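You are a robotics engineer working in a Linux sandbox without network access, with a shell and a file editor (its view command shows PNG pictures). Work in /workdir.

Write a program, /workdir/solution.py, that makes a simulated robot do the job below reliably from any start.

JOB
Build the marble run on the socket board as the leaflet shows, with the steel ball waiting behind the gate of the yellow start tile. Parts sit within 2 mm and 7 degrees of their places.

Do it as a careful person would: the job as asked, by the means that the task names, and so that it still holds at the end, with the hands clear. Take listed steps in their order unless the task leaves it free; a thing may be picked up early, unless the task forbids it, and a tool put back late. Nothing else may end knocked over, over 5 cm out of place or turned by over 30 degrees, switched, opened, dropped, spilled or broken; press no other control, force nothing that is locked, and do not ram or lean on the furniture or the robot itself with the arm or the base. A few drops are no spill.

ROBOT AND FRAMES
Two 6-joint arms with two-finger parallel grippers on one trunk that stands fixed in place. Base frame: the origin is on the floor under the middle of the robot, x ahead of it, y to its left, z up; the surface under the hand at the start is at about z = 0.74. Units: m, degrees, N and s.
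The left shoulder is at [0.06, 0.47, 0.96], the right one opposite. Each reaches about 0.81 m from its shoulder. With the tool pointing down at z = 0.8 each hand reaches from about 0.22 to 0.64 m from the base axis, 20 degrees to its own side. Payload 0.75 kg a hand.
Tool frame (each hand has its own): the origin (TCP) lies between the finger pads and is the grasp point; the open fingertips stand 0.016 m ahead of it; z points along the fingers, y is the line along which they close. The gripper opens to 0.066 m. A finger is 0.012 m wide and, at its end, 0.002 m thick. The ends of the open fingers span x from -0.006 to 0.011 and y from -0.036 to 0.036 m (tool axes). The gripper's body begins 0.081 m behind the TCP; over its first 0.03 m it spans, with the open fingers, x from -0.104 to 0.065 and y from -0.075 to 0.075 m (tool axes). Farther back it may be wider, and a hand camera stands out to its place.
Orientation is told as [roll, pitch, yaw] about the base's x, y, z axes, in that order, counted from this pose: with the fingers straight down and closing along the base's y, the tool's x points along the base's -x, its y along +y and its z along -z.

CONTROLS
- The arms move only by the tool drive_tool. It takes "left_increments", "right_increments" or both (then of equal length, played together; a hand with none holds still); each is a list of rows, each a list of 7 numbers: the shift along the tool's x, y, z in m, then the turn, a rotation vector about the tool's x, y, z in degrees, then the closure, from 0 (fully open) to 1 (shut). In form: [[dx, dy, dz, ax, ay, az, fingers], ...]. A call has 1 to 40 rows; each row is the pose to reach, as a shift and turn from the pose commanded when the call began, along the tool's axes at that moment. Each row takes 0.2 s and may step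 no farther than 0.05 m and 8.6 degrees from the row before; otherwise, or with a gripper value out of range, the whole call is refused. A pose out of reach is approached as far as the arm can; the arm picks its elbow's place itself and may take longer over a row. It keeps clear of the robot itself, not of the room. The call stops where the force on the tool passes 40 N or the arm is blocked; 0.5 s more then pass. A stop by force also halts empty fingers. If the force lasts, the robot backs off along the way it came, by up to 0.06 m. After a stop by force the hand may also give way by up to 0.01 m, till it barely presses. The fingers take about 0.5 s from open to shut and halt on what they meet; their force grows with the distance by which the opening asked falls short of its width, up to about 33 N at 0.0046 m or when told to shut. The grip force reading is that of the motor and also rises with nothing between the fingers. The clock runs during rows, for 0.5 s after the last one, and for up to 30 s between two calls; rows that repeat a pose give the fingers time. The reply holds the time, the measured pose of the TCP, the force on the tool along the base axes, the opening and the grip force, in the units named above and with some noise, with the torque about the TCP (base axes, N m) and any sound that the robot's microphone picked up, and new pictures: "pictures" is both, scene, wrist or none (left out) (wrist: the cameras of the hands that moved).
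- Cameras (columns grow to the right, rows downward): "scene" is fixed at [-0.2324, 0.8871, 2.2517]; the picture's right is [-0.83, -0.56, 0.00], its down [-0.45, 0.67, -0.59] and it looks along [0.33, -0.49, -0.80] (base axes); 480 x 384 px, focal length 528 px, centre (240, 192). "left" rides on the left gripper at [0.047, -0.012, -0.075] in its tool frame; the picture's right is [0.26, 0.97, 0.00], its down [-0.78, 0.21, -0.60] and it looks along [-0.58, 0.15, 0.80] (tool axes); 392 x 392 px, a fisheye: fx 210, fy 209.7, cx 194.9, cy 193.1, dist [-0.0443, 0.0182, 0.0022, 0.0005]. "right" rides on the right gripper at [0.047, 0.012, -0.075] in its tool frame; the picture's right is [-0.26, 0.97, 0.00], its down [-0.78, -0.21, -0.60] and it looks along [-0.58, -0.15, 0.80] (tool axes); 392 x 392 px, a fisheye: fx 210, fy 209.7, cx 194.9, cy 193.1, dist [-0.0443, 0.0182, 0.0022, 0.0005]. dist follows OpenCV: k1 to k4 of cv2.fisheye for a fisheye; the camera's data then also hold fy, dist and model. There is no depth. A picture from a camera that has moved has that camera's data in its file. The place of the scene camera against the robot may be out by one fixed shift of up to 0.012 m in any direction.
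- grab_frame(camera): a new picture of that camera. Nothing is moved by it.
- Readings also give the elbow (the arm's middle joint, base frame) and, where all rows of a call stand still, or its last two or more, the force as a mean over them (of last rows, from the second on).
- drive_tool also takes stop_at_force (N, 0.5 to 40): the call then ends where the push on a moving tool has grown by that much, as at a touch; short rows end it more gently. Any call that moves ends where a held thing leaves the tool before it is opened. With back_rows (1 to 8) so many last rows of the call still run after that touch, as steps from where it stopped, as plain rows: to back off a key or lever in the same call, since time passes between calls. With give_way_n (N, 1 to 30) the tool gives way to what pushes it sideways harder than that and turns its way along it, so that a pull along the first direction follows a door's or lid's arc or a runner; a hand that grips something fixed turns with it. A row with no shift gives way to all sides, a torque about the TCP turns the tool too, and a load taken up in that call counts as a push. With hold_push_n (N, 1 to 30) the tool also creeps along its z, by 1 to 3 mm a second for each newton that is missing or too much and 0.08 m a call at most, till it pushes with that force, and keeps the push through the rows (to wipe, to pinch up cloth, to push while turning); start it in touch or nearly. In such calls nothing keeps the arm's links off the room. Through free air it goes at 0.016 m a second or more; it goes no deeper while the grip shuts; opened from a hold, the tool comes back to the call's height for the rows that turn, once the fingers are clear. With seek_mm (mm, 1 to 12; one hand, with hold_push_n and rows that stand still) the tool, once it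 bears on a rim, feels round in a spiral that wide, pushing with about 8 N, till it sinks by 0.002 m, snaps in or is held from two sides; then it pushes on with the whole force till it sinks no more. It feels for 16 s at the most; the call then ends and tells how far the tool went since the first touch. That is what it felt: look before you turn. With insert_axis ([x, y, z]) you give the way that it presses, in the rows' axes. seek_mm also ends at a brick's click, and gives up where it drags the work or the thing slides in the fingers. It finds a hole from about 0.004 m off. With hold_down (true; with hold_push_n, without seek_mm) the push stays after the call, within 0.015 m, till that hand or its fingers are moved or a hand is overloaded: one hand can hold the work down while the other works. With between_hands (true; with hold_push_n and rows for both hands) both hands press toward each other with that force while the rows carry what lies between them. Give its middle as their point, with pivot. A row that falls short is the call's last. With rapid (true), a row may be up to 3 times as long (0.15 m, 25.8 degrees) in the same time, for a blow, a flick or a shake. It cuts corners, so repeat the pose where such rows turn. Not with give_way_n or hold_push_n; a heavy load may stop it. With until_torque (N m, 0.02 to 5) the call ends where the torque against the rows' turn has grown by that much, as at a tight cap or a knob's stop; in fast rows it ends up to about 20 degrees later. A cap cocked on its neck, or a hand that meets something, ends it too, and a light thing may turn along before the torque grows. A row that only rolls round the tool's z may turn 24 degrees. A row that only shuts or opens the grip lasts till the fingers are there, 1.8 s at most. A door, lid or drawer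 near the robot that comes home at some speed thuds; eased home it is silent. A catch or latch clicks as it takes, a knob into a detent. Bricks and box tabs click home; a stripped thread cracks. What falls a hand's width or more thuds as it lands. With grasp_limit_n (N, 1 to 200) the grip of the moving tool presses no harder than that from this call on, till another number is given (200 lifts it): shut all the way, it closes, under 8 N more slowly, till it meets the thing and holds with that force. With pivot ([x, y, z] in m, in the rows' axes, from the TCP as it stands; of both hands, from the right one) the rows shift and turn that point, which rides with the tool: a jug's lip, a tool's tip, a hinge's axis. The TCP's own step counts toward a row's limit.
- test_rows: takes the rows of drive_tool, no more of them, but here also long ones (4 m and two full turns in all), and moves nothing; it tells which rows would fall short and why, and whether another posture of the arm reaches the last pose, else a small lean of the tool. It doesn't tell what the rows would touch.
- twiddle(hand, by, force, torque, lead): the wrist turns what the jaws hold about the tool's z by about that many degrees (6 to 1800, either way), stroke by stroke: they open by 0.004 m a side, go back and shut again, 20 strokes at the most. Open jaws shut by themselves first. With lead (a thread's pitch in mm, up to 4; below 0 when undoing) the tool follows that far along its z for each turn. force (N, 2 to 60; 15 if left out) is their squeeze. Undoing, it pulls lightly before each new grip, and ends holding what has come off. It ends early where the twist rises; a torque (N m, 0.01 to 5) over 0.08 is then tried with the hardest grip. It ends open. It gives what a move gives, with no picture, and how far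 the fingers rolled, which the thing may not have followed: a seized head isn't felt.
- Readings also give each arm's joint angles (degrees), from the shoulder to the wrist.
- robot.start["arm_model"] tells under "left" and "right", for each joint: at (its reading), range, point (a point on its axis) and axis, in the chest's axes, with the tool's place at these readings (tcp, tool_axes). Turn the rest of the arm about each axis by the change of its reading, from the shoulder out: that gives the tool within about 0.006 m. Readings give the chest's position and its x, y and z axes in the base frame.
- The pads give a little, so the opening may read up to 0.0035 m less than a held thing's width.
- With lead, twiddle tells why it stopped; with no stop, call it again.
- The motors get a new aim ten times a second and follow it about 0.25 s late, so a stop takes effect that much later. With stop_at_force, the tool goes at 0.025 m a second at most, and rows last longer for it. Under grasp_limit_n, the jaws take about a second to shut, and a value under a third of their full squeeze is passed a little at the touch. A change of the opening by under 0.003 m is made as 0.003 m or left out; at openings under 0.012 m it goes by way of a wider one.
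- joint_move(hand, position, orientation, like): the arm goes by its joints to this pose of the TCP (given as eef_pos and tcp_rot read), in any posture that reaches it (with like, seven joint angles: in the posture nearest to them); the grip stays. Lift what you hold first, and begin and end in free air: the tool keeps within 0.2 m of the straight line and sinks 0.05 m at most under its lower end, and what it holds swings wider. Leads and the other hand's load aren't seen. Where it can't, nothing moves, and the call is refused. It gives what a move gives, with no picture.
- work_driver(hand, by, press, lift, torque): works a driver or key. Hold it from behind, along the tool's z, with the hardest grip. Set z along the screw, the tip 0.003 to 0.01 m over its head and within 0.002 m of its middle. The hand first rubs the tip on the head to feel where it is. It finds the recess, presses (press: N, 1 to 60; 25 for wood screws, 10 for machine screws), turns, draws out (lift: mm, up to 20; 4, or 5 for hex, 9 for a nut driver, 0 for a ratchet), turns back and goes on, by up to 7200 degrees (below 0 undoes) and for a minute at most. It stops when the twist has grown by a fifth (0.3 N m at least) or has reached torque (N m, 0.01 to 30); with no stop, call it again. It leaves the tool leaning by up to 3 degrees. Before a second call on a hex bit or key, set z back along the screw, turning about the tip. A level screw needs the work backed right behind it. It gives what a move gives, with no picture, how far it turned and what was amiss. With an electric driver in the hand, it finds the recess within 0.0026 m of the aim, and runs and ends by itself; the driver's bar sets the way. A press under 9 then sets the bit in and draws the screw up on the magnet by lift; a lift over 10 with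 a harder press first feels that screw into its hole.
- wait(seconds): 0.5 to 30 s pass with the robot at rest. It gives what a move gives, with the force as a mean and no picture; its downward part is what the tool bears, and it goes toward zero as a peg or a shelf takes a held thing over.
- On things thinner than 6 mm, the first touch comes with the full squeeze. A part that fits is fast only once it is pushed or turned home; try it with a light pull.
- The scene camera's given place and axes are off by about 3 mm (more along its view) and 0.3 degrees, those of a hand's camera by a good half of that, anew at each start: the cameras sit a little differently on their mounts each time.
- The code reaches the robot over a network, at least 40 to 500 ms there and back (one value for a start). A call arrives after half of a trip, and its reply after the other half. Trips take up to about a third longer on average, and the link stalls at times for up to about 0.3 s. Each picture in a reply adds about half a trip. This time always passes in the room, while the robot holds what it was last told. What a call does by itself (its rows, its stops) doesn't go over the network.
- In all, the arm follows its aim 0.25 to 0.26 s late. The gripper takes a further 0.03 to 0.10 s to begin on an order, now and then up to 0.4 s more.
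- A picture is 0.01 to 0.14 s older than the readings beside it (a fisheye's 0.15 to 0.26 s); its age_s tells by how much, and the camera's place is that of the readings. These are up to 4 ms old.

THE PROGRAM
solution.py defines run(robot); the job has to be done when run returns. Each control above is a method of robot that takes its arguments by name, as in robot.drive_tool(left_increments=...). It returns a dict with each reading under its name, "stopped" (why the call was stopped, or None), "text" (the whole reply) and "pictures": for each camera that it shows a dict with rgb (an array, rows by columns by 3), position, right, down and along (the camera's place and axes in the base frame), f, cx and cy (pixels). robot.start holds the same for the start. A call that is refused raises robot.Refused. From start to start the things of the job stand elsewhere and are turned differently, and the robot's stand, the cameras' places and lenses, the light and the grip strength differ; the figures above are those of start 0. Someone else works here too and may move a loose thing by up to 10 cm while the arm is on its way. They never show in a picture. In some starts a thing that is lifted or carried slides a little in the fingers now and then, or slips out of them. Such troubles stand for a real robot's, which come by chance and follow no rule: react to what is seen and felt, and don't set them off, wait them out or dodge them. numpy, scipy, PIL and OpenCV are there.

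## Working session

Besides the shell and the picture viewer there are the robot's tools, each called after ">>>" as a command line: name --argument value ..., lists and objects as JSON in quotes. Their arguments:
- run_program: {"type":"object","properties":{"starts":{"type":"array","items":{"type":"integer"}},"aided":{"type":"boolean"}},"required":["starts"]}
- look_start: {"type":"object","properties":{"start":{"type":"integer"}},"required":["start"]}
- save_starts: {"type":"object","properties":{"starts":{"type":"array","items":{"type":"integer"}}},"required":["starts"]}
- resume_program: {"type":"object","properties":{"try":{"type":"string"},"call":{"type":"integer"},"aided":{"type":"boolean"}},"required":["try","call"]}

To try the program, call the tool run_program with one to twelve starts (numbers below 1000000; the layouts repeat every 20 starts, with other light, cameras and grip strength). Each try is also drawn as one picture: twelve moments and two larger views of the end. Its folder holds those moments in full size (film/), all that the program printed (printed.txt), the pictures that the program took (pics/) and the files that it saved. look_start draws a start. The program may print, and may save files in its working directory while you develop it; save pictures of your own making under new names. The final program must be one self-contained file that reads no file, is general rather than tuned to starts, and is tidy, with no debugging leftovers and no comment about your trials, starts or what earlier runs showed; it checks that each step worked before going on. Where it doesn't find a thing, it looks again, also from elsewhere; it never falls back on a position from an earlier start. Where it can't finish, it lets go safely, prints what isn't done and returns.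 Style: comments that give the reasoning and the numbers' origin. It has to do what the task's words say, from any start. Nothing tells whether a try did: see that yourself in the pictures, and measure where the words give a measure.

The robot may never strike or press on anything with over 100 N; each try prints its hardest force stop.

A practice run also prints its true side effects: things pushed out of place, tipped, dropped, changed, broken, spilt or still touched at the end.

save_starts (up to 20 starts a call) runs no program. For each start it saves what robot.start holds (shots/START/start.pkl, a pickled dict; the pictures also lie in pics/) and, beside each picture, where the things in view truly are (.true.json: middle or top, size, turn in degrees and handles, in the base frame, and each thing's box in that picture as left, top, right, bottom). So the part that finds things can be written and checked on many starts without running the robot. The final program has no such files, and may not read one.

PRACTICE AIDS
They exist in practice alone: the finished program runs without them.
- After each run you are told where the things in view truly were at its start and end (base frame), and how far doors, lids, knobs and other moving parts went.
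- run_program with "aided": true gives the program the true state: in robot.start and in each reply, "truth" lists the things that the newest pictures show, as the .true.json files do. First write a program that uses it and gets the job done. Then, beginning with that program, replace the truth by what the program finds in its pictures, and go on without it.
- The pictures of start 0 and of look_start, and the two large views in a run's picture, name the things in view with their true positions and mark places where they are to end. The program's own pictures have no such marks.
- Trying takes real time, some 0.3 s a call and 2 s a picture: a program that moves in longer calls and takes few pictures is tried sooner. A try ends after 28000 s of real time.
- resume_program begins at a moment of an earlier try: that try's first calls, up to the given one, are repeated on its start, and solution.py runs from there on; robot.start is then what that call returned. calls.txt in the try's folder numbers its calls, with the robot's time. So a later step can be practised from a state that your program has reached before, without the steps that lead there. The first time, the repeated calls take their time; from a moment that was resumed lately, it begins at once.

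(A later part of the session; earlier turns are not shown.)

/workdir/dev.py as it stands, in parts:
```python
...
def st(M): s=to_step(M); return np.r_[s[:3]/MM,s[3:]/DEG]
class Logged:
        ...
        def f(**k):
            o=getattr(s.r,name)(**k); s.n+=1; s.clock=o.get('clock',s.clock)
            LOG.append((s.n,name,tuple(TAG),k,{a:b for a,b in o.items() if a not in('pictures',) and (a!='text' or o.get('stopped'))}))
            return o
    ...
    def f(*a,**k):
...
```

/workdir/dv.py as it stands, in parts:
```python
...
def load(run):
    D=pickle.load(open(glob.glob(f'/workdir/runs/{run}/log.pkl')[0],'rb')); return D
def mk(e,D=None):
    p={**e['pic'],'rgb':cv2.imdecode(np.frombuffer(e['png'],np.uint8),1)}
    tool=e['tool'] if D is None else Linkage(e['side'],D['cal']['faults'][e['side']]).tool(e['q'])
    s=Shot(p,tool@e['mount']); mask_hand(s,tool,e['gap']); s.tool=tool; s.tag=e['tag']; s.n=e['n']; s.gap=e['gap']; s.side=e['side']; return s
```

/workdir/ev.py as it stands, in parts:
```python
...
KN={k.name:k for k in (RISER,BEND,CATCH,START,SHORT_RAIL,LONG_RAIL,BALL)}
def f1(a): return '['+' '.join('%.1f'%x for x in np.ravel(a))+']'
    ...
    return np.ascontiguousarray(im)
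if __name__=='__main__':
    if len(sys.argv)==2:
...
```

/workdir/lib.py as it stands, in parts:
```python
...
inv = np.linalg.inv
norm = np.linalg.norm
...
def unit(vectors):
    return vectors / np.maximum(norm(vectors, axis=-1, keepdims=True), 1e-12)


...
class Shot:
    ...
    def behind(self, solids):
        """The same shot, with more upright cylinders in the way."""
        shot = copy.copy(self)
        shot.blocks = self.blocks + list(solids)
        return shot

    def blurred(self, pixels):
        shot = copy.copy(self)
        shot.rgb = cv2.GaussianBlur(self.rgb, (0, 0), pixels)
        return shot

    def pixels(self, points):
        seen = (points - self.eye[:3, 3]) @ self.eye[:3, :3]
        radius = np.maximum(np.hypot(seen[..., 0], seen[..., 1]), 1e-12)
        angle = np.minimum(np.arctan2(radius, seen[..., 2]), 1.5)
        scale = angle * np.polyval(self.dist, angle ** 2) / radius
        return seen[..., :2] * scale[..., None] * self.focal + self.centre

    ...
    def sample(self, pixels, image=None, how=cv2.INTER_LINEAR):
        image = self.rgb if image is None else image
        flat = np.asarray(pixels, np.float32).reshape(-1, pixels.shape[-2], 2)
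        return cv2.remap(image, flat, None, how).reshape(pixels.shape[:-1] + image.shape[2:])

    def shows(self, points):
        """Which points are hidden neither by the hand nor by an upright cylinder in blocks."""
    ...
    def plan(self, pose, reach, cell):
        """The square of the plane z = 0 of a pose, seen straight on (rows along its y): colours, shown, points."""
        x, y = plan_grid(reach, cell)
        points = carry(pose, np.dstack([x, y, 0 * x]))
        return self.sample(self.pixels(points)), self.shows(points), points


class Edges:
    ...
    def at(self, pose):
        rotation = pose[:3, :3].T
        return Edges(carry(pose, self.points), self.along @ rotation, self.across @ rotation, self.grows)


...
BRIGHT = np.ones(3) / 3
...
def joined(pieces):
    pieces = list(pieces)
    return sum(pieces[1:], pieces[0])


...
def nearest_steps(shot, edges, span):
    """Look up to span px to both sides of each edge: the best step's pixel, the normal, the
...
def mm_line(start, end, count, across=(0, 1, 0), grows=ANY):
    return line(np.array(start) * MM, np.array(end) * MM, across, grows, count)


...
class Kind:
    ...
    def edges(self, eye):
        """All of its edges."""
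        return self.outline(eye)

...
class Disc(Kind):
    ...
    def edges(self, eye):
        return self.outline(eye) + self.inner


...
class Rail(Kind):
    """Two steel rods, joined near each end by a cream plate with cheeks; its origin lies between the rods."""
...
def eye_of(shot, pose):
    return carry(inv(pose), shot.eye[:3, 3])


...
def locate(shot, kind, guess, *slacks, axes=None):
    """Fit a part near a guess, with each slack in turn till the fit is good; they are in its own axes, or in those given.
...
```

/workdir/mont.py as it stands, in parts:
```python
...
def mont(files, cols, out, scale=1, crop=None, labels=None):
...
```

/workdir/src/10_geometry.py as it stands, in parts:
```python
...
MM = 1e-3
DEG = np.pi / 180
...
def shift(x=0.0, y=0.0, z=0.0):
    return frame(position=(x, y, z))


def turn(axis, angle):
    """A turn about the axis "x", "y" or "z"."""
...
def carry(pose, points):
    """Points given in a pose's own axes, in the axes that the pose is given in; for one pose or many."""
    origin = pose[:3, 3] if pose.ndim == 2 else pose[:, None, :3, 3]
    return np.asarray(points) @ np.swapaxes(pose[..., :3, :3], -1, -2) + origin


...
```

View /workdir/v/a.png

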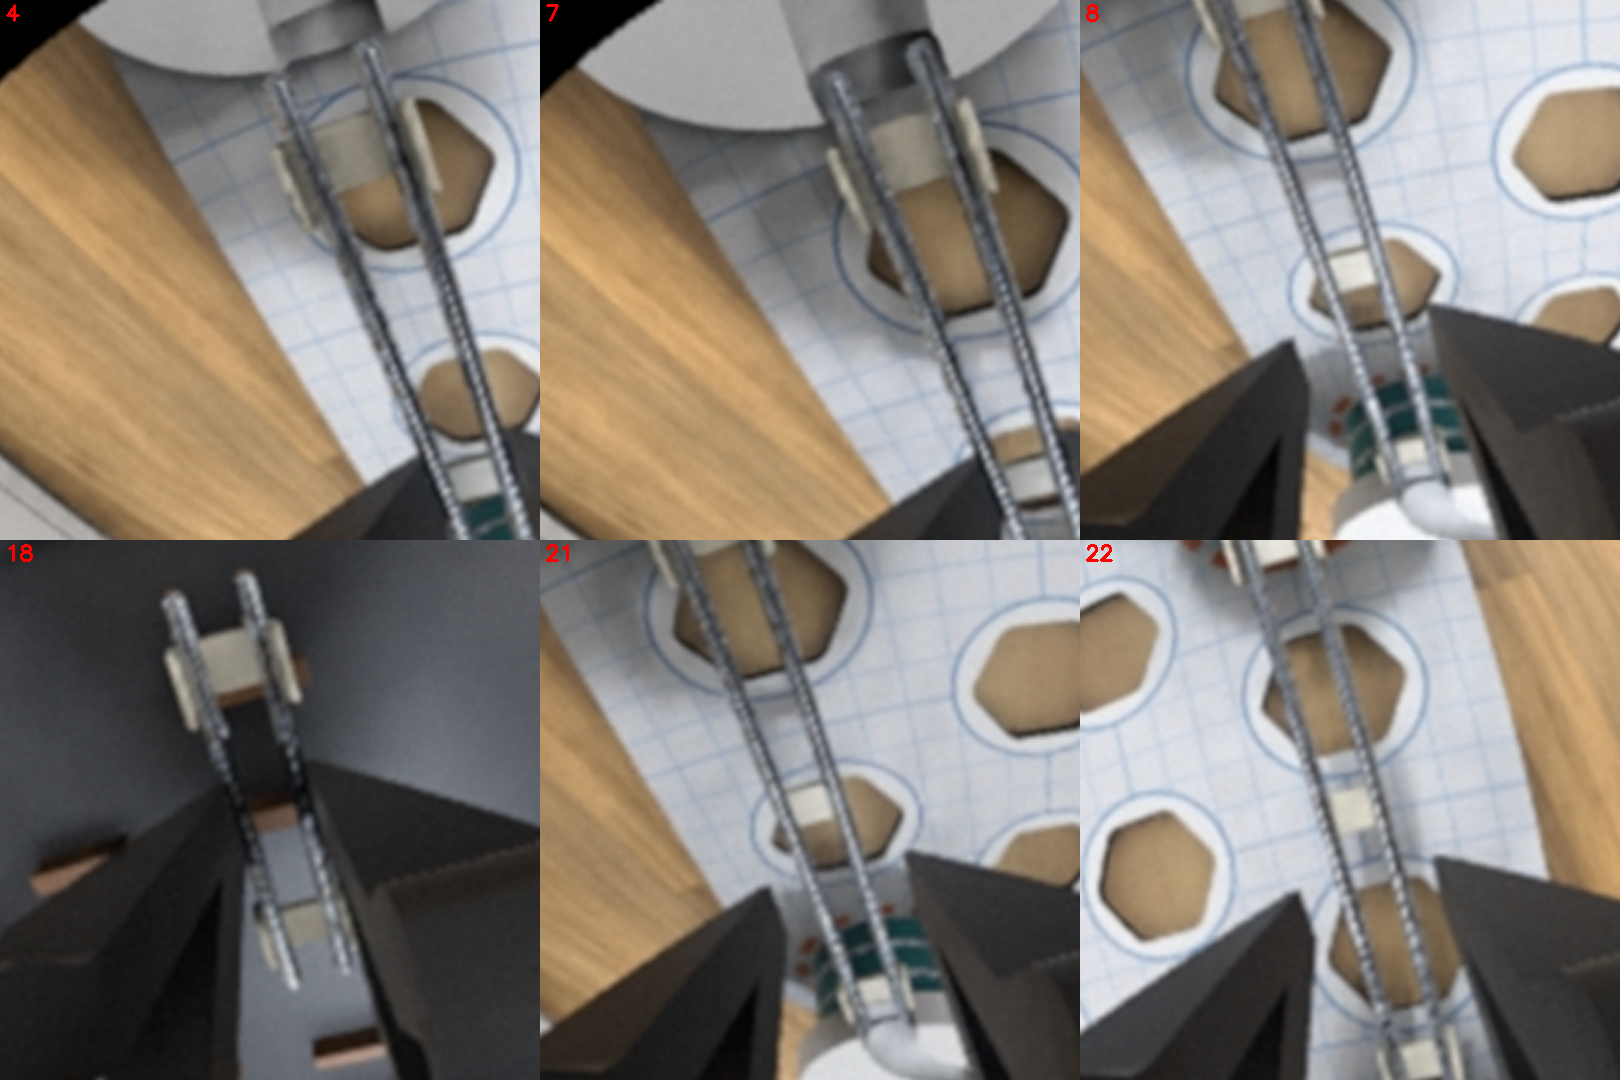

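```bash
cd /workdir && cat > a2.py <<'E'
from ev import *
# a2.py RUN k,k,.. : plan view of the rail along its fitted pose, with edges
D=load(sys.argv[1]); ims=[]
def railplan(s,kind,P,pts=None,cell=0.1e-3):
    xs=np.arange(-kind.half-12,kind.half+12,cell*1e3)*1e-3; ys=np.arange(13,-13,-cell*1e3)*1e-3
    x,y=np.meshgrid(xs,ys); im=s.sample(s.pixels(carry(P,np.dstack([x,y,0*x]))),how=cv2.INTER_CUBIC)
    im=np.ascontiguousarray((255*np.clip(im/255,0,1)**0.8).astype(np.uint8))
    if pts is not None:
        e=eye_of(s,P); d=pts-e; q=e-d*(e[2]/d[:,2:])
        for p in q: cv2.circle(im,(int((p[0]-xs[0])/cell),int((ys[0]-p[1])/cell)),2,(0,255,0),-1)
    return im
if __name__=='__main__':
  for k in map(int,sys.argv[2].split(',')):
    s=mk(D['shots'][k]); e=[e for e in D['ev'] if e['shot']==k and e['what']=='locate' and 'rail' in e['kind']][-1]
    kind=KN[e['kind']]; P=e['fit'][0]; E=kind.edges(eye_of(s,P))
    im=railplan(s,kind,P,E.points[s.behind(e['blocks']).shows(carry(P,E.points))]); cv2.putText(im,'%d eye %s'%(k,f1(eye_of(s,P)*1e3)),(5,20),0,0.7,(255,0,0),2); ims.append(im)
  mont(ims,1,'v/a.png')
E
python3 a2.py 011_start25 7,8,21,22,18,16
```

```text
(no output)
```

View /workdir/v/a.png

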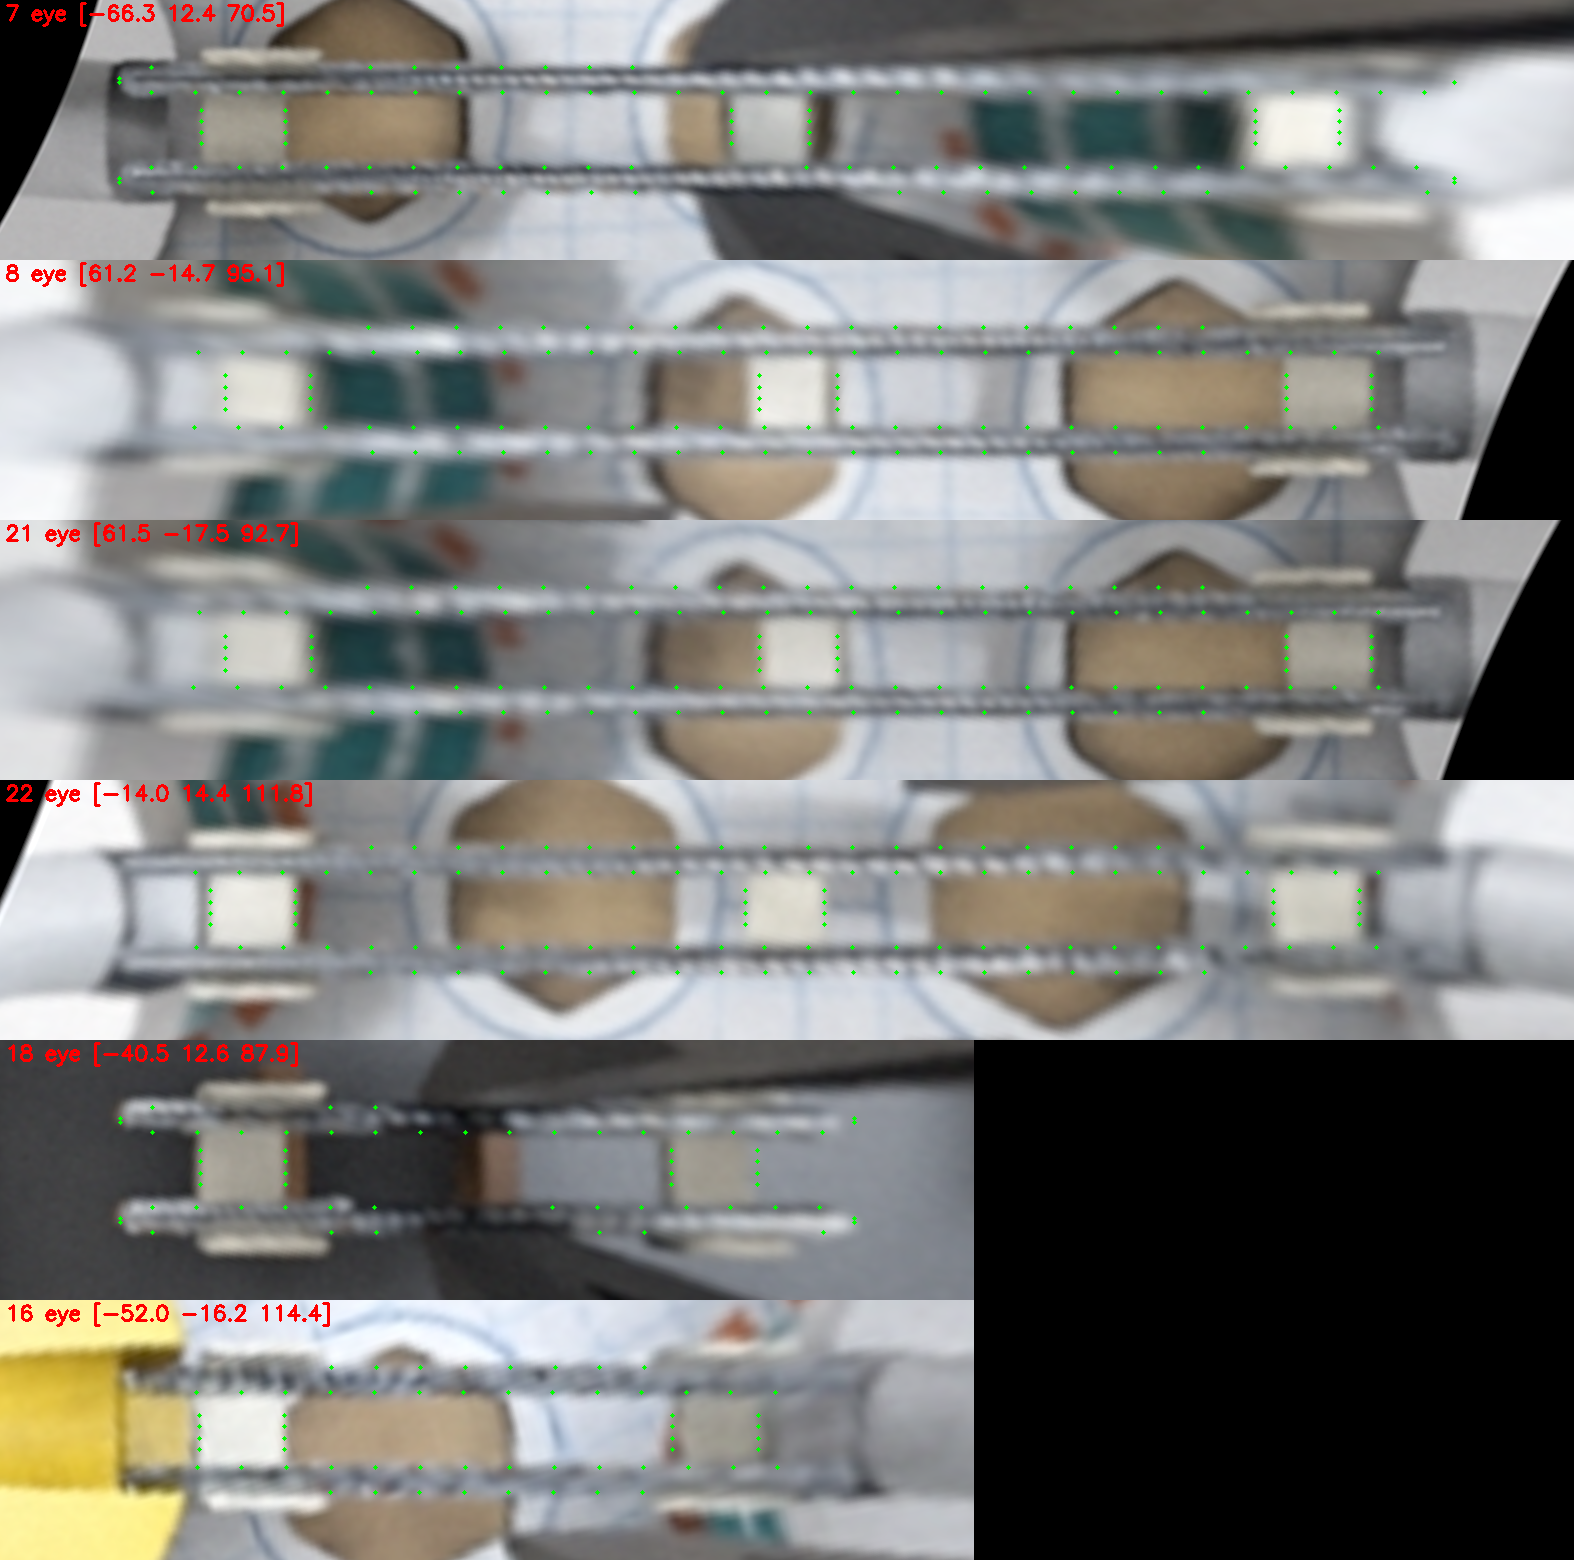

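```bash
cd /workdir && cat > a3.py <<'E'
from ev import *
from a2 import railplan
D=load('011_start25')
def ends(k,sgn):
    s=mk(D['shots'][k]); e=[e for e in D['ev'] if e['shot']==k and e['what']=='locate' and 'rail' in e['kind']][-1]
    kind=KN[e['kind']]; P=e['fit'][0]; Q=P@turn('z',0 if sgn>0 else np.pi)@shift((kind.half-12)*MM)
    im=plan(s,Q,0.014,0.06e-3,0.002,0.8); cv2.putText(im,'%d %s'%(k,f1(eye_of(s,Q)*1e3)),(5,20),0,0.6,(255,0,0),2); return im
mont([ends(*a) for a in [(2,-1),(2,1),(3,-1),(3,1),(9,-1),(9,1),(12,-1),(12,1),(13,-1),(13,1),(17,-1),(17,1)]],4,'v/a.png',0.85)
E
python3 a3.py
```

```text
Traceback (most recent call last):
  File "/workdir/a3.py", line 2, in <module>
    from a2 import railplan
  File "/workdir/a2.py", line 3, in <module>
    D=load(sys.argv[1]); ims=[]
           ~~~~~~~~^^^
IndexError: list index out of range
```

View /workdir/v/a.png

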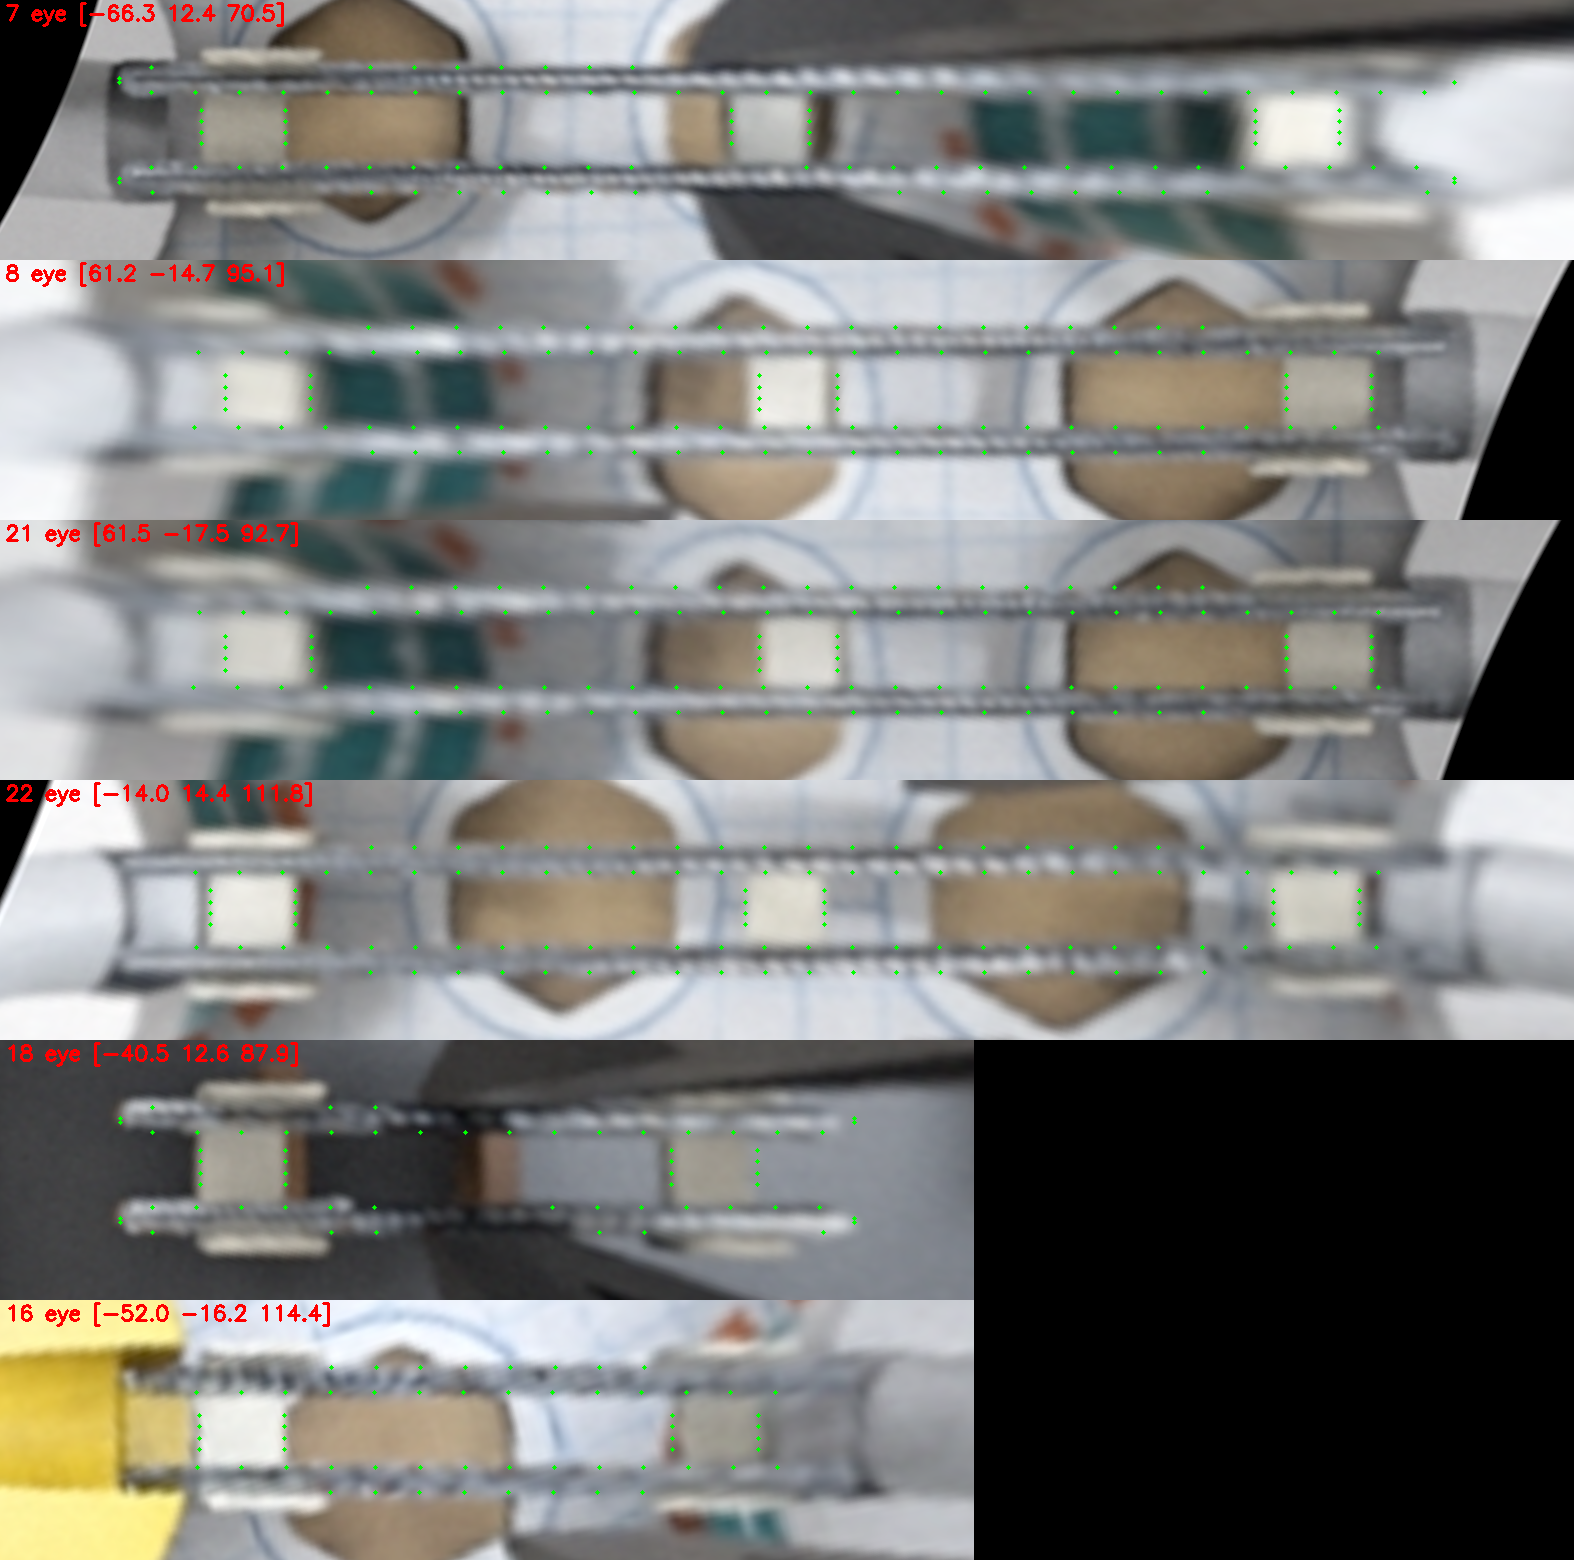

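```bash
cd /workdir && sed -i '/from a2/d' a3.py && python3 a3.py && echo ok
```

```text
ok
```

View /workdir/v/a.png

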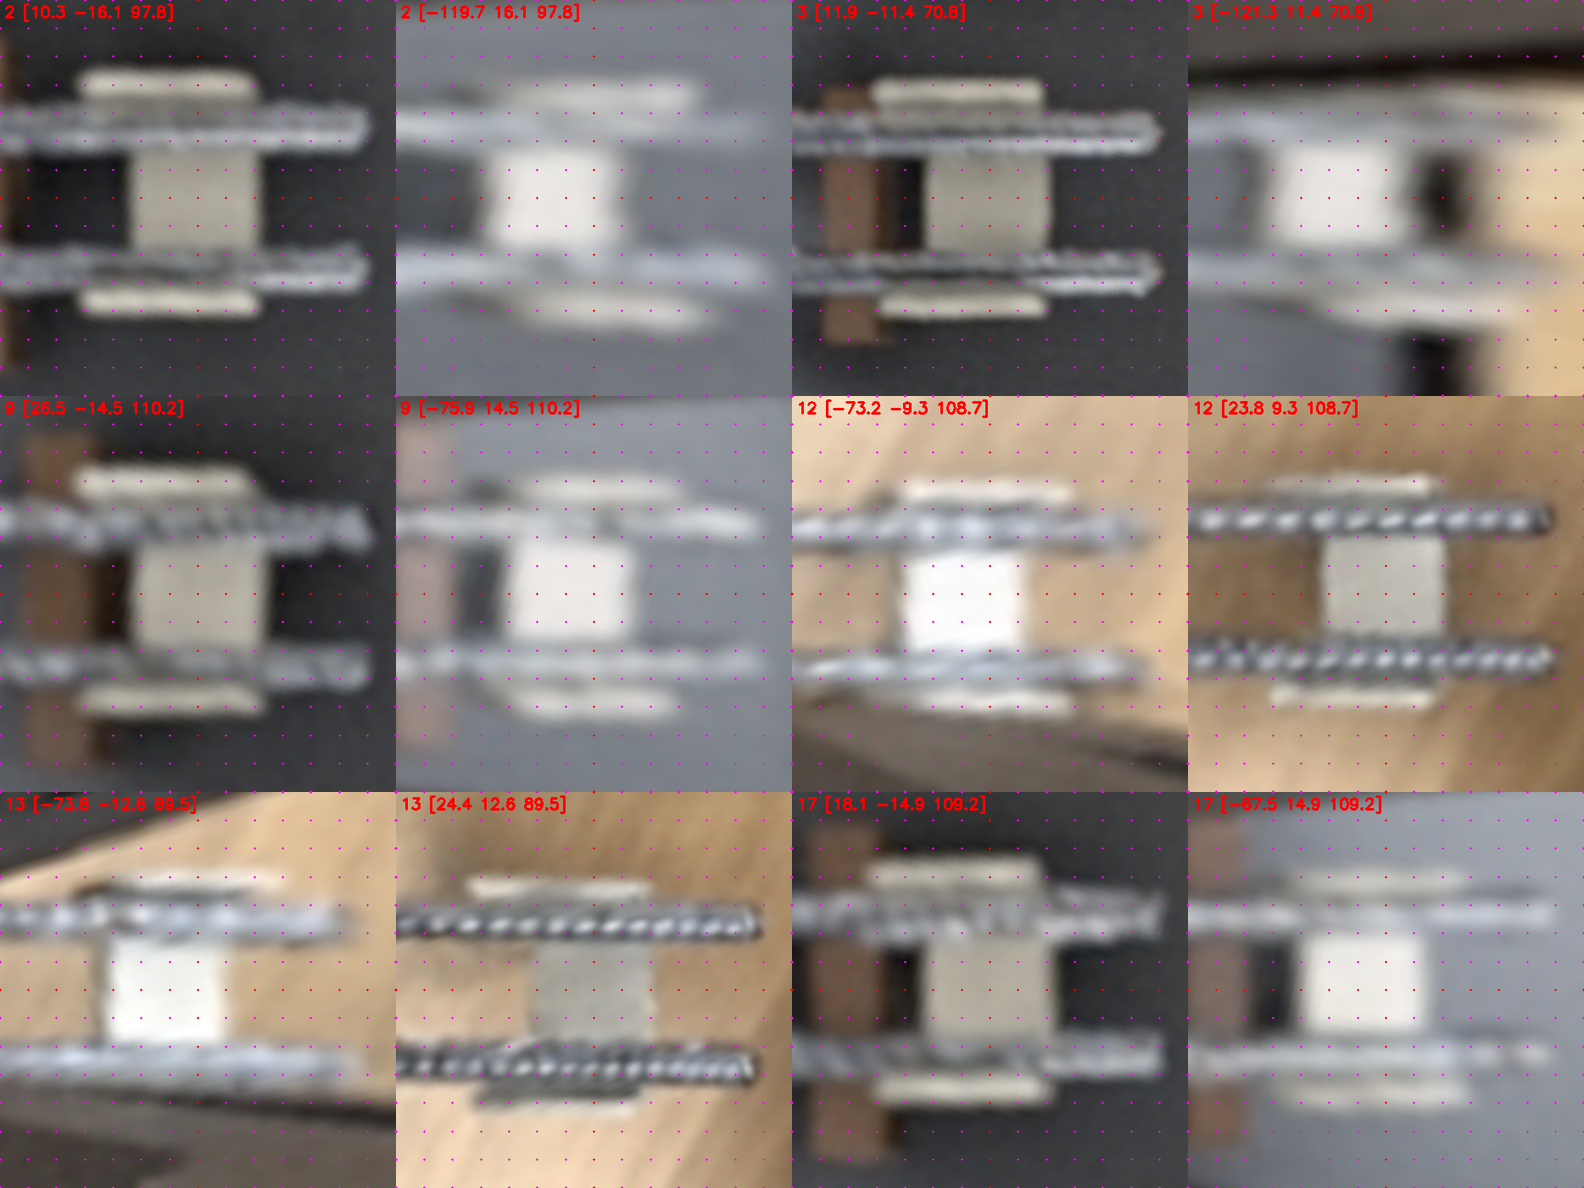

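```bash
cd /workdir && cat > t8.py <<'E'
from ev import *
import lib
PAR=dict(cy=7.45,cw=0.8,cz=2.7,c0=8,c1=20,p0=8.3,p1=17,pz=-1.8,mid=4,rod=1.2,tip=0)
def groups(self,eye,p=PAR):
    G={}
    h=self.half
    G['p0']=joined(mm_line((s*(h-p['p0']),-2.3,p['pz']),(s*(h-p['p0']),2.3,p['pz']),4,(s,0,0)) for s in(-1,1))
    G['p1']=joined(mm_line((s*(h-p['p1']),-2.3,p['pz']),(s*(h-p['p1']),2.3,p['pz']),4,(-s,0,0)) for s in(-1,1))
    if h>50: G['mid']=joined(mm_line((s*p['mid'],-2.3,p['pz']),(s*p['mid'],2.3,p['pz']),4,(s,0,0)) for s in(-1,1))
    G['tip']=joined(mm_line((x*(h+p['tip']),5*s-.4,0),(x*(h+p['tip']),5*s+.4,0),2,(x,0,0)) for s in(-1,1) for x in(-1,1))
    for nm,side in(('cin',-1),('cout',1)):
        G[nm]=joined(mm_line((x*(h-p['c0']-1),s*(p['cy']+side*p['cw']),p['cz']),(x*(h-p['c1']+1),s*(p['cy']+side*p['cw']),p['cz']),4,(0,s*side,0),-BRIGHT) for s in(-1,1) for x in(-1,1))
    for nm,d in(('c0',1),('c1',-1)):
        G[nm]=joined(mm_line((x*(h-p[nm]),s*p['cy']-.2,p['cz']),(x*(h-p[nm]),s*p['cy']+.2,p['cz']),1,(x*d,0,0),-BRIGHT) for s in(-1,1) for x in(-1,1))
    for nm,o in(('rin',-1),('rout',1)):
        L=[]
        for s in(-1,1):
            across=unit(np.array([0,eye[2],5*s*MM-eye[1]]))*o*s
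            point,length=np.array([0,5*s,0])+p['rod']*across,np.array([h-1,0,0])
            rod=mm_line(point-length,point+length,int(h/2.2),across); fe=h-np.abs(rod.points[:,0])/MM
            L.append(rod[(o<0)|(fe<7)|(fe>21)])
        G[nm]=joined(L)
    return G
Rail.outline=lambda self,eye: joined(groups(self,eye).values())
if __name__=='__main__':
    D=load('011_start25'); R={}
    for e in D['ev']:
        if e['what']=='locate' and 'rail' in e['kind'] and e['phase']!='scan' and e['shot'] in list(range(2,23))+[40,41,42,51,101,109,110,111,112,113]:
            kind=KN[e['kind']]; s=mk(D['shots'][e['shot']]).behind(e['blocks']); f=locate(s,kind,e['guess'],*e['args'],**e['kw'])
            print(e['shot'],e['phase'][:4],e['fit'][2:],f1(st(inv(e['guess'])@e['fit'][0])),'->',f[2:],f1(st(inv(e['guess'])@f.pose)))
            P=f.pose; sb=s.blurred(kind.blur*s.focal[0]/norm(eye_of(s,P)))
            for g,E in groups(kind,eye_of(s,P)).items():
                E=E[s.shows(carry(P,E.points))]
                if not len(E.points): continue
                W=E.at(P); found,n,h,_=nearest_steps(sb,W,2); px=s.pixels(W.points); sc=((s.pixels(W.points+1e-4*W.across)-px)*n).sum(1)*10
                m=((found-px)*n).sum(1); far=np.abs(E.points[:,0]-eye_of(s,P)[0])/eye_of(s,P)[2]>0.5
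                for mm_,hh,ss,ff in zip(m,h,sc,far): R.setdefault((g,bool(ff)),[]).append((mm_/ss,hh>3,abs(mm_)<0.8 and hh>3))
    for k in sorted(R):
        a=np.array(R[k]); v=a[a[:,1]>0,0]; print(k,len(a),'median %.2f mad %.2f matched %.2f'%(np.median(v),np.median(abs(v-np.median(v))),a[:,2].mean()))
E
python3 t8.py
```

```text
2 appr (113, 136) [0.6 -1.3 -0.6 0.5 -0.9 0.5] -> (143, 176) [0.5 -1.2 -0.5 -0.3 -0.8 0.5]
3 pick (81, 113) [-0.3 -0.1 1.8 -0.7 0.9 -0.1] -> (95, 143) [-0.3 0.1 1.7 -0.5 0.5 -0.3]
4 inse (90, 114) [-0.3 0.2 0.3 1.0 0.1 -0.2] -> (106, 142) [-0.2 0.2 0.1 -0.7 -0.3 -0.1]
5 inse (81, 113) [0.2 0.1 -0.2 -0.2 -0.4 -0.1] -> (105, 143) [0.2 0.1 -0.2 -0.5 -0.4 -0.2]
6 inse (87, 113) [-0.1 0.1 -0.1 0.5 0.9 -0.2] -> (106, 143) [-0.1 0.1 -0.4 -0.1 0.4 -0.3]
7 inse (83, 113) [0.1 0.1 0.1 -0.3 -0.7 -0.1] -> (103, 143) [0.1 0.1 -0.0 -0.3 -1.0 -0.3]
8 chec (99, 120) [-0.4 0.6 -0.0 -1.5 1.0 0.1] -> (138, 160) [-0.6 0.5 0.1 2.8 0.8 0.0]
9 appr (66, 76) [1.6 -0.4 -0.6 -0.5 -1.2 1.0] -> (98, 116) [1.5 -0.3 -0.3 -1.0 -0.8 0.9]
10 pick (43, 62) [-1.0 0.0 4.1 0.2 2.7 -0.2] -> (59, 93) [-0.5 -0.0 1.4 -1.3 -1.1 0.2]
11 put_ (54, 64) [0.7 0.2 -2.0 -0.1 -2.0 -0.1] -> (78, 94) [0.7 0.1 -2.0 1.7 -2.0 -0.0]
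12 appr (64, 75) [1.1 0.9 0.9 -0.2 0.6 -0.1] -> (95, 106) [0.9 1.0 0.2 -3.3 1.0 0.0]
13 pick (57, 65) [-0.2 0.0 -0.7 0.6 1.4 0.1] -> (72, 95) [-0.1 -0.0 -0.5 0.6 1.3 0.0]
14 inse (53, 65) [-0.1 -0.0 -0.5 1.5 -0.7 0.1] -> (66, 95) [0.4 0.1 0.6 2.8 -1.6 0.1]
15 inse (54, 65) [-0.4 -0.2 -0.9 -0.0 1.1 -0.1] -> (63, 95) [0.8 0.0 1.5 0.9 -0.6 0.3]
16 chec (49, 60) [-0.5 -0.0 0.2 -0.5 -1.1 0.4] -> (77, 100) [-0.7 -0.0 0.8 -0.7 -0.5 0.3]
17 appr (57, 76) [1.0 -0.3 1.3 1.1 -1.5 -0.8] -> (100, 116) [0.9 -0.3 1.5 -0.1 -1.5 0.1]
18 pick (30, 62) [-0.1 -0.1 1.0 0.1 -1.7 -0.1] -> (62, 94) [-0.1 0.3 0.4 -0.3 -3.3 -0.3]
20 chec (49, 60) [-0.4 0.0 0.1 -0.4 -1.5 0.0] -> (80, 100) [-0.6 -0.0 0.7 -1.2 -0.8 0.3]
21 chec (105, 120) [-0.6 0.3 1.6 -1.7 -1.0 0.0] -> (124, 160) [-0.7 0.2 1.4 -1.7 -0.7 -0.4]
22 chec (77, 120) [-1.1 0.3 1.0 0.7 -0.2 -0.2] -> (118, 160) [-1.1 0.3 0.9 0.3 -0.1 0.0]
40 chec (45, 60) [-0.6 -0.2 0.7 0.1 -0.9 -0.4] -> (72, 100) [-0.6 -0.0 0.7 -1.0 -0.9 0.3]
41 chec (105, 120) [-0.6 0.3 1.7 -2.6 -1.1 -0.2] -> (123, 160) [-0.6 0.2 1.5 -1.4 -0.8 -0.4]
42 chec (74, 120) [-1.2 0.4 1.0 1.0 -0.5 -0.1] -> (116, 160) [-1.1 0.4 1.1 1.5 -0.3 0.0]
51 chec (45, 60) [-0.5 0.0 0.3 -0.8 -1.3 0.3] -> (75, 100) [-0.9 -0.3 1.3 0.8 -0.3 -0.3]
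101 chec (49, 60) [-0.6 -0.1 0.4 -0.0 -1.1 0.2] -> (80, 100) [-0.9 -0.2 1.3 -1.4 0.0 0.1]
109 appr (100, 130) [0.0 1.3 6.5 2.9 -9.1 2.1] -> (142, 169) [-0.3 1.6 8.9 3.3 -6.7 1.5]
110 pick (90, 112) [-0.1 0.1 2.5 1.7 2.7 0.3] -> (106, 142) [-0.0 0.1 2.4 0.2 2.3 0.3]
111 inse (88, 113) [-0.2 0.2 0.3 0.8 0.3 0.3] -> (102, 143) [0.1 0.2 -0.1 -1.2 -0.4 0.3]
112 inse (84, 112) [0.1 0.2 -0.2 -0.1 -0.8 0.2] -> (102, 142) [0.1 0.2 -0.3 -1.4 -0.8 0.1]
113 inse (91, 113) [0.0 0.1 -0.1 0.0 -0.2 0.1] -> (108, 142) [0.1 0.2 -0.2 -2.0 -0.3 -0.0]
('c0', False) 60 median -0.24 mad 0.23 matched 0.53
('c0', True) 44 median -0.01 mad 0.37 matched 0.57
('c1', False) 60 median -0.40 mad 0.22 matched 0.35
('c1', True) 44 median -0.54 mad 0.62 matched 0.39
('cin', False) 240 median -0.03 mad 0.08 matched 0.97
('cin', True) 177 median 0.10 mad 0.18 matched 0.76
('cout', False) 240 median -0.03 mad 0.10 matched 0.81
('cout', True) 176 median 0.09 mad 0.10 matched 0.76
('mid', False) 20 median -0.18 mad 0.11 matched 0.90
('mid', True) 108 median -0.26 mad 0.13 matched 0.84
('p0', False) 120 median -0.04 mad 0.12 matched 0.87
('p0', True) 120 median -0.09 mad 0.16 matched 0.92
('p1', False) 120 median -0.07 mad 0.08 matched 0.96
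('p1', True) 120 median -0.13 mad 0.24 matched 0.90
('rin', False) 570 median 0.18 mad 0.26 matched 0.54
('rin', True) 769 median 0.13 mad 0.35 matched 0.62
('rout', False) 342 median 0.07 mad 0.25 matched 0.61
('rout', True) 363 median 0.10 mad 0.24 matched 0.75
('tip', False) 79 median -0.05 mad 0.11 matched 0.77
('tip', True) 62 median -0.48 mad 0.47 matched 0.61
```

```bash
cd /workdir && cat > t9.py <<'E'
from t8 import *
import t8
D=load('011_start25')
PAR.update(c0=8.2,c1=19.6,mid=3.8,rod=1.3)
def variant(step,use):
    def o(self,eye):
        G=groups(self,eye)
        return joined(E[::step] if g in('rin','rout') else E for g,E in G.items() if g in use.split())
    Rail.outline=o
evs=[e for e in D['ev'] if e['what']=='locate' and 'rail' in e['kind'] and e['phase']=='check']
last={}
for e in evs: last.setdefault(e['shot'],e)
good=[8,21,22,41,42,16,20,40,51,80,81,101]; bad=[52,53,82,83,102,103]
held=[e for e in D['ev'] if e['what']=='locate' and e['kw'] and 'rail' in e['kind']]
for step,use in((1,'p0 p1 mid tip cin cout rin rout'),(2,'p0 p1 mid tip cin cout rin rout'),(3,'p0 p1 mid tip cin cout rin rout'),(2,'p0 p1 mid tip cin cout rout'),(2,'p0 p1 mid tip cin cout')):
    variant(step,use); print(step,use)
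    for ks in(good,bad):
        out=[]
        for k in ks:
            e=last[k]; kind=KN[e['kind']]; s=mk(D['shots'][k]).behind(e['blocks']); f=locate(s,kind,e['guess'],np.array([1.5*MM,1*MM,1.5*MM,2*DEG,1.5*MM/kind.half/MM,1*DEG])); m=st(inv(e['guess'])@f.pose)
            t=m[4]*DEG*kind.half; out.append('%.2f(%.1f|%.1f %.1f)'%(f.matched/f.shown,m[0],m[2]+t,m[2]-t))
        print('  ',' '.join(out))
    for grp in((3,4,5,6,7),(10,11),(13,14,15),(18,),tuple(range(110,120))):
        H=[];sh=[]
        for e in held:
            if e['shot'] in grp:
                kind=KN[e['kind']]; s=mk(D['shots'][e['shot']]); f=locate(s,kind,e['guess'],*e['args'],**e['kw']); H.append(inv(s.tool)@f.pose); sh.append(f.matched/f.shown)
        M=np.array([st(inv(H[0])@h) for h in H]); print('   held',grp[0],'sd',f1(M.std(0)*10),'share %.2f-%.2f'%(min(sh),max(sh)),end=';')
    print()
E
python3 t9.py
```

```text
1 p0 p1 mid tip cin cout rin rout
   0.87(-0.5|0.9 1.5) 0.83(-0.7|0.5 2.2) 0.75(-1.1|0.7 1.1) 0.87(-0.6|0.6 2.5) 0.76(-1.1|0.7 1.4) 0.84(-0.8|0.9 1.1) 0.86(-0.5|-0.2 1.1) 0.80(-0.6|0.1 1.2) 0.82(-0.9|1.4 1.5) 0.82(-0.6|-0.4 1.4) 0.68(0.0|0.5 1.0) 0.85(-0.8|0.8 1.2)
   0.29(0.4|-0.1 5.0) 0.33(-0.1|0.6 0.5) 0.31(1.0|0.1 4.5) 0.32(0.1|1.1 3.5) 0.34(1.0|0.6 3.5) 0.41(0.3|1.7 3.6)
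   held 3 sd [1.0 0.5 0.9 4.3 2.7 0.7] share 0.70-0.76;   held 10 sd [2.0 0.4 4.0 5.9 4.0 0.2] share 0.59-0.85;   held 13 sd [2.7 1.3 7.0 5.9 5.3 0.3] share 0.72-0.83;   held 18 sd [0.0 0.0 0.0 0.0 0.0 0.0] share 0.66-0.66;   held 110 sd [0.5 0.4 1.3 5.1 24.2 1.9] share 0.74-0.78;
2 p0 p1 mid tip cin cout rin rout
   0.87(-0.4|1.0 2.3) 0.81(-0.7|0.6 2.2) 0.82(-1.1|0.7 1.1) 0.87(-0.6|0.6 2.5) 0.82(-1.1|0.7 1.4) 0.86(-0.8|0.9 1.0) 0.90(-0.5|-0.2 1.1) 0.84(-0.6|0.1 1.3) 0.87(-0.9|1.4 1.5) 0.84(-0.6|-0.4 1.3) 0.66(-0.5|1.1 1.2) 0.86(-0.8|1.0 1.2)
   0.31(0.4|-0.1 5.1) 0.32(-0.1|0.6 0.4) 0.40(0.9|0.0 4.3) 0.40(0.3|1.4 3.4) 0.34(1.0|0.6 3.2) 0.37(0.2|1.3 3.9)
   held 3 sd [1.1 0.4 1.2 6.0 2.6 0.7] share 0.72-0.77;   held 10 sd [1.6 0.0 3.0 5.1 4.1 0.2] share 0.74-0.88;   held 13 sd [1.2 1.1 4.7 3.8 3.2 0.7] share 0.72-0.81;   held 18 sd [0.0 0.0 0.0 0.0 0.0 0.0] share 0.74-0.74;   held 110 sd [0.4 0.3 1.3 7.0 24.7 1.7] share 0.73-0.84;
3 p0 p1 mid tip cin cout rin rout
   0.87(-0.4|1.0 2.4) 0.86(-0.7|0.6 2.2) 0.85(-1.1|0.7 1.1) 0.90(-0.6|0.6 2.5) 0.86(-1.1|0.7 1.4) 0.84(-0.8|1.1 1.1) 0.92(-0.5|-0.1 1.1) 0.82(-0.6|-0.1 1.2) 0.89(-0.9|1.3 1.5) 0.89(-0.6|-0.3 1.4) 0.66(-0.6|1.4 1.2) 0.90(-0.8|1.0 1.3)
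   0.39(0.4|-0.1 5.0) 0.43(0.1|1.2 1.8) 0.40(0.9|0.1 4.4) 0.41(-0.7|-0.8 4.9) 0.40(1.0|0.6 3.2) 0.39(1.0|4.0 2.6)
   held 3 sd [1.7 0.9 2.3 4.9 2.6 1.0] share 0.72-0.77;   held 10 sd [1.8 0.1 3.0 3.5 4.0 0.1] share 0.73-0.90;   held 13 sd [1.8 1.2 5.7 5.4 4.2 0.7] share 0.73-0.79;   held 18 sd [0.0 0.0 0.0 0.0 0.0 0.0] share 0.73-0.73;   held 110 sd [0.4 0.3 1.2 6.4 24.5 1.4] share 0.75-0.87;
2 p0 p1 mid tip cin cout rout
   0.89(-0.4|1.0 2.5) 0.92(-0.7|0.7 2.1) 0.87(-1.1|0.7 1.1) 0.91(-0.6|0.6 2.4) 0.88(-1.1|0.8 1.4) 0.88(-0.8|1.0 1.0) 0.91(-0.6|0.2 1.2) 0.84(-0.6|0.1 1.3) 0.91(-0.9|1.3 1.5) 0.86(-0.6|-0.4 1.3) 0.70(-0.7|1.5 1.3) 0.89(-0.9|1.2 1.3)
   0.38(0.4|-0.1 5.1) 0.38(0.4|2.4 -0.1) 0.44(1.0|0.3 4.5) 0.34(0.9|3.4 2.4) 0.44(1.0|0.6 3.1) 0.42(0.5|2.1 3.1)
   held 3 sd [1.7 0.3 2.1 4.5 2.1 0.7] share 0.75-0.84;   held 10 sd [1.1 0.5 1.7 4.2 3.1 0.2] share 0.81-0.87;   held 13 sd [1.9 1.4 6.0 4.5 4.4 1.0] share 0.73-0.87;   held 18 sd [0.0 0.0 0.0 0.0 0.0 0.0] share 0.75-0.75;   held 110 sd [0.5 0.6 1.6 4.8 24.7 1.1] share 0.73-0.90;
2 p0 p1 mid tip cin cout
   0.95(-0.4|1.0 2.4) 1.00(-0.7|0.7 1.9) 1.00(-1.1|0.6 1.1) 0.96(-0.6|0.6 2.1) 1.00(-1.1|0.7 1.4) 0.90(-0.8|1.0 1.0) 0.96(-0.5|-0.2 1.1) 0.88(-0.6|-0.1 1.2) 0.96(-0.9|1.3 1.5) 0.90(-0.6|-0.2 1.4) 0.76(-0.6|1.5 1.1) 0.94(-0.8|1.0 1.3)
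   0.45(0.4|-0.1 5.0) 0.45(0.1|1.2 0.3) 0.49(1.0|0.5 4.3) 0.46(0.5|2.3 3.1) 0.55(1.0|0.6 3.3) 0.48(0.6|2.8 3.6)
   held 3 sd [1.7 0.3 2.3 3.1 2.2 0.3] share 0.71-0.87;   held 10 sd [1.2 0.6 1.6 2.2 3.2 0.0] share 0.85-0.88;   held 13 sd [1.9 1.4 6.3 2.7 4.8 0.6] share 0.77-0.88;   held 18 sd [0.0 0.0 0.0 0.0 0.0 0.0] share 0.79-0.79;   held 110 sd [0.3 1.6 1.1 4.2 24.4 0.4] share 0.76-0.93;
```

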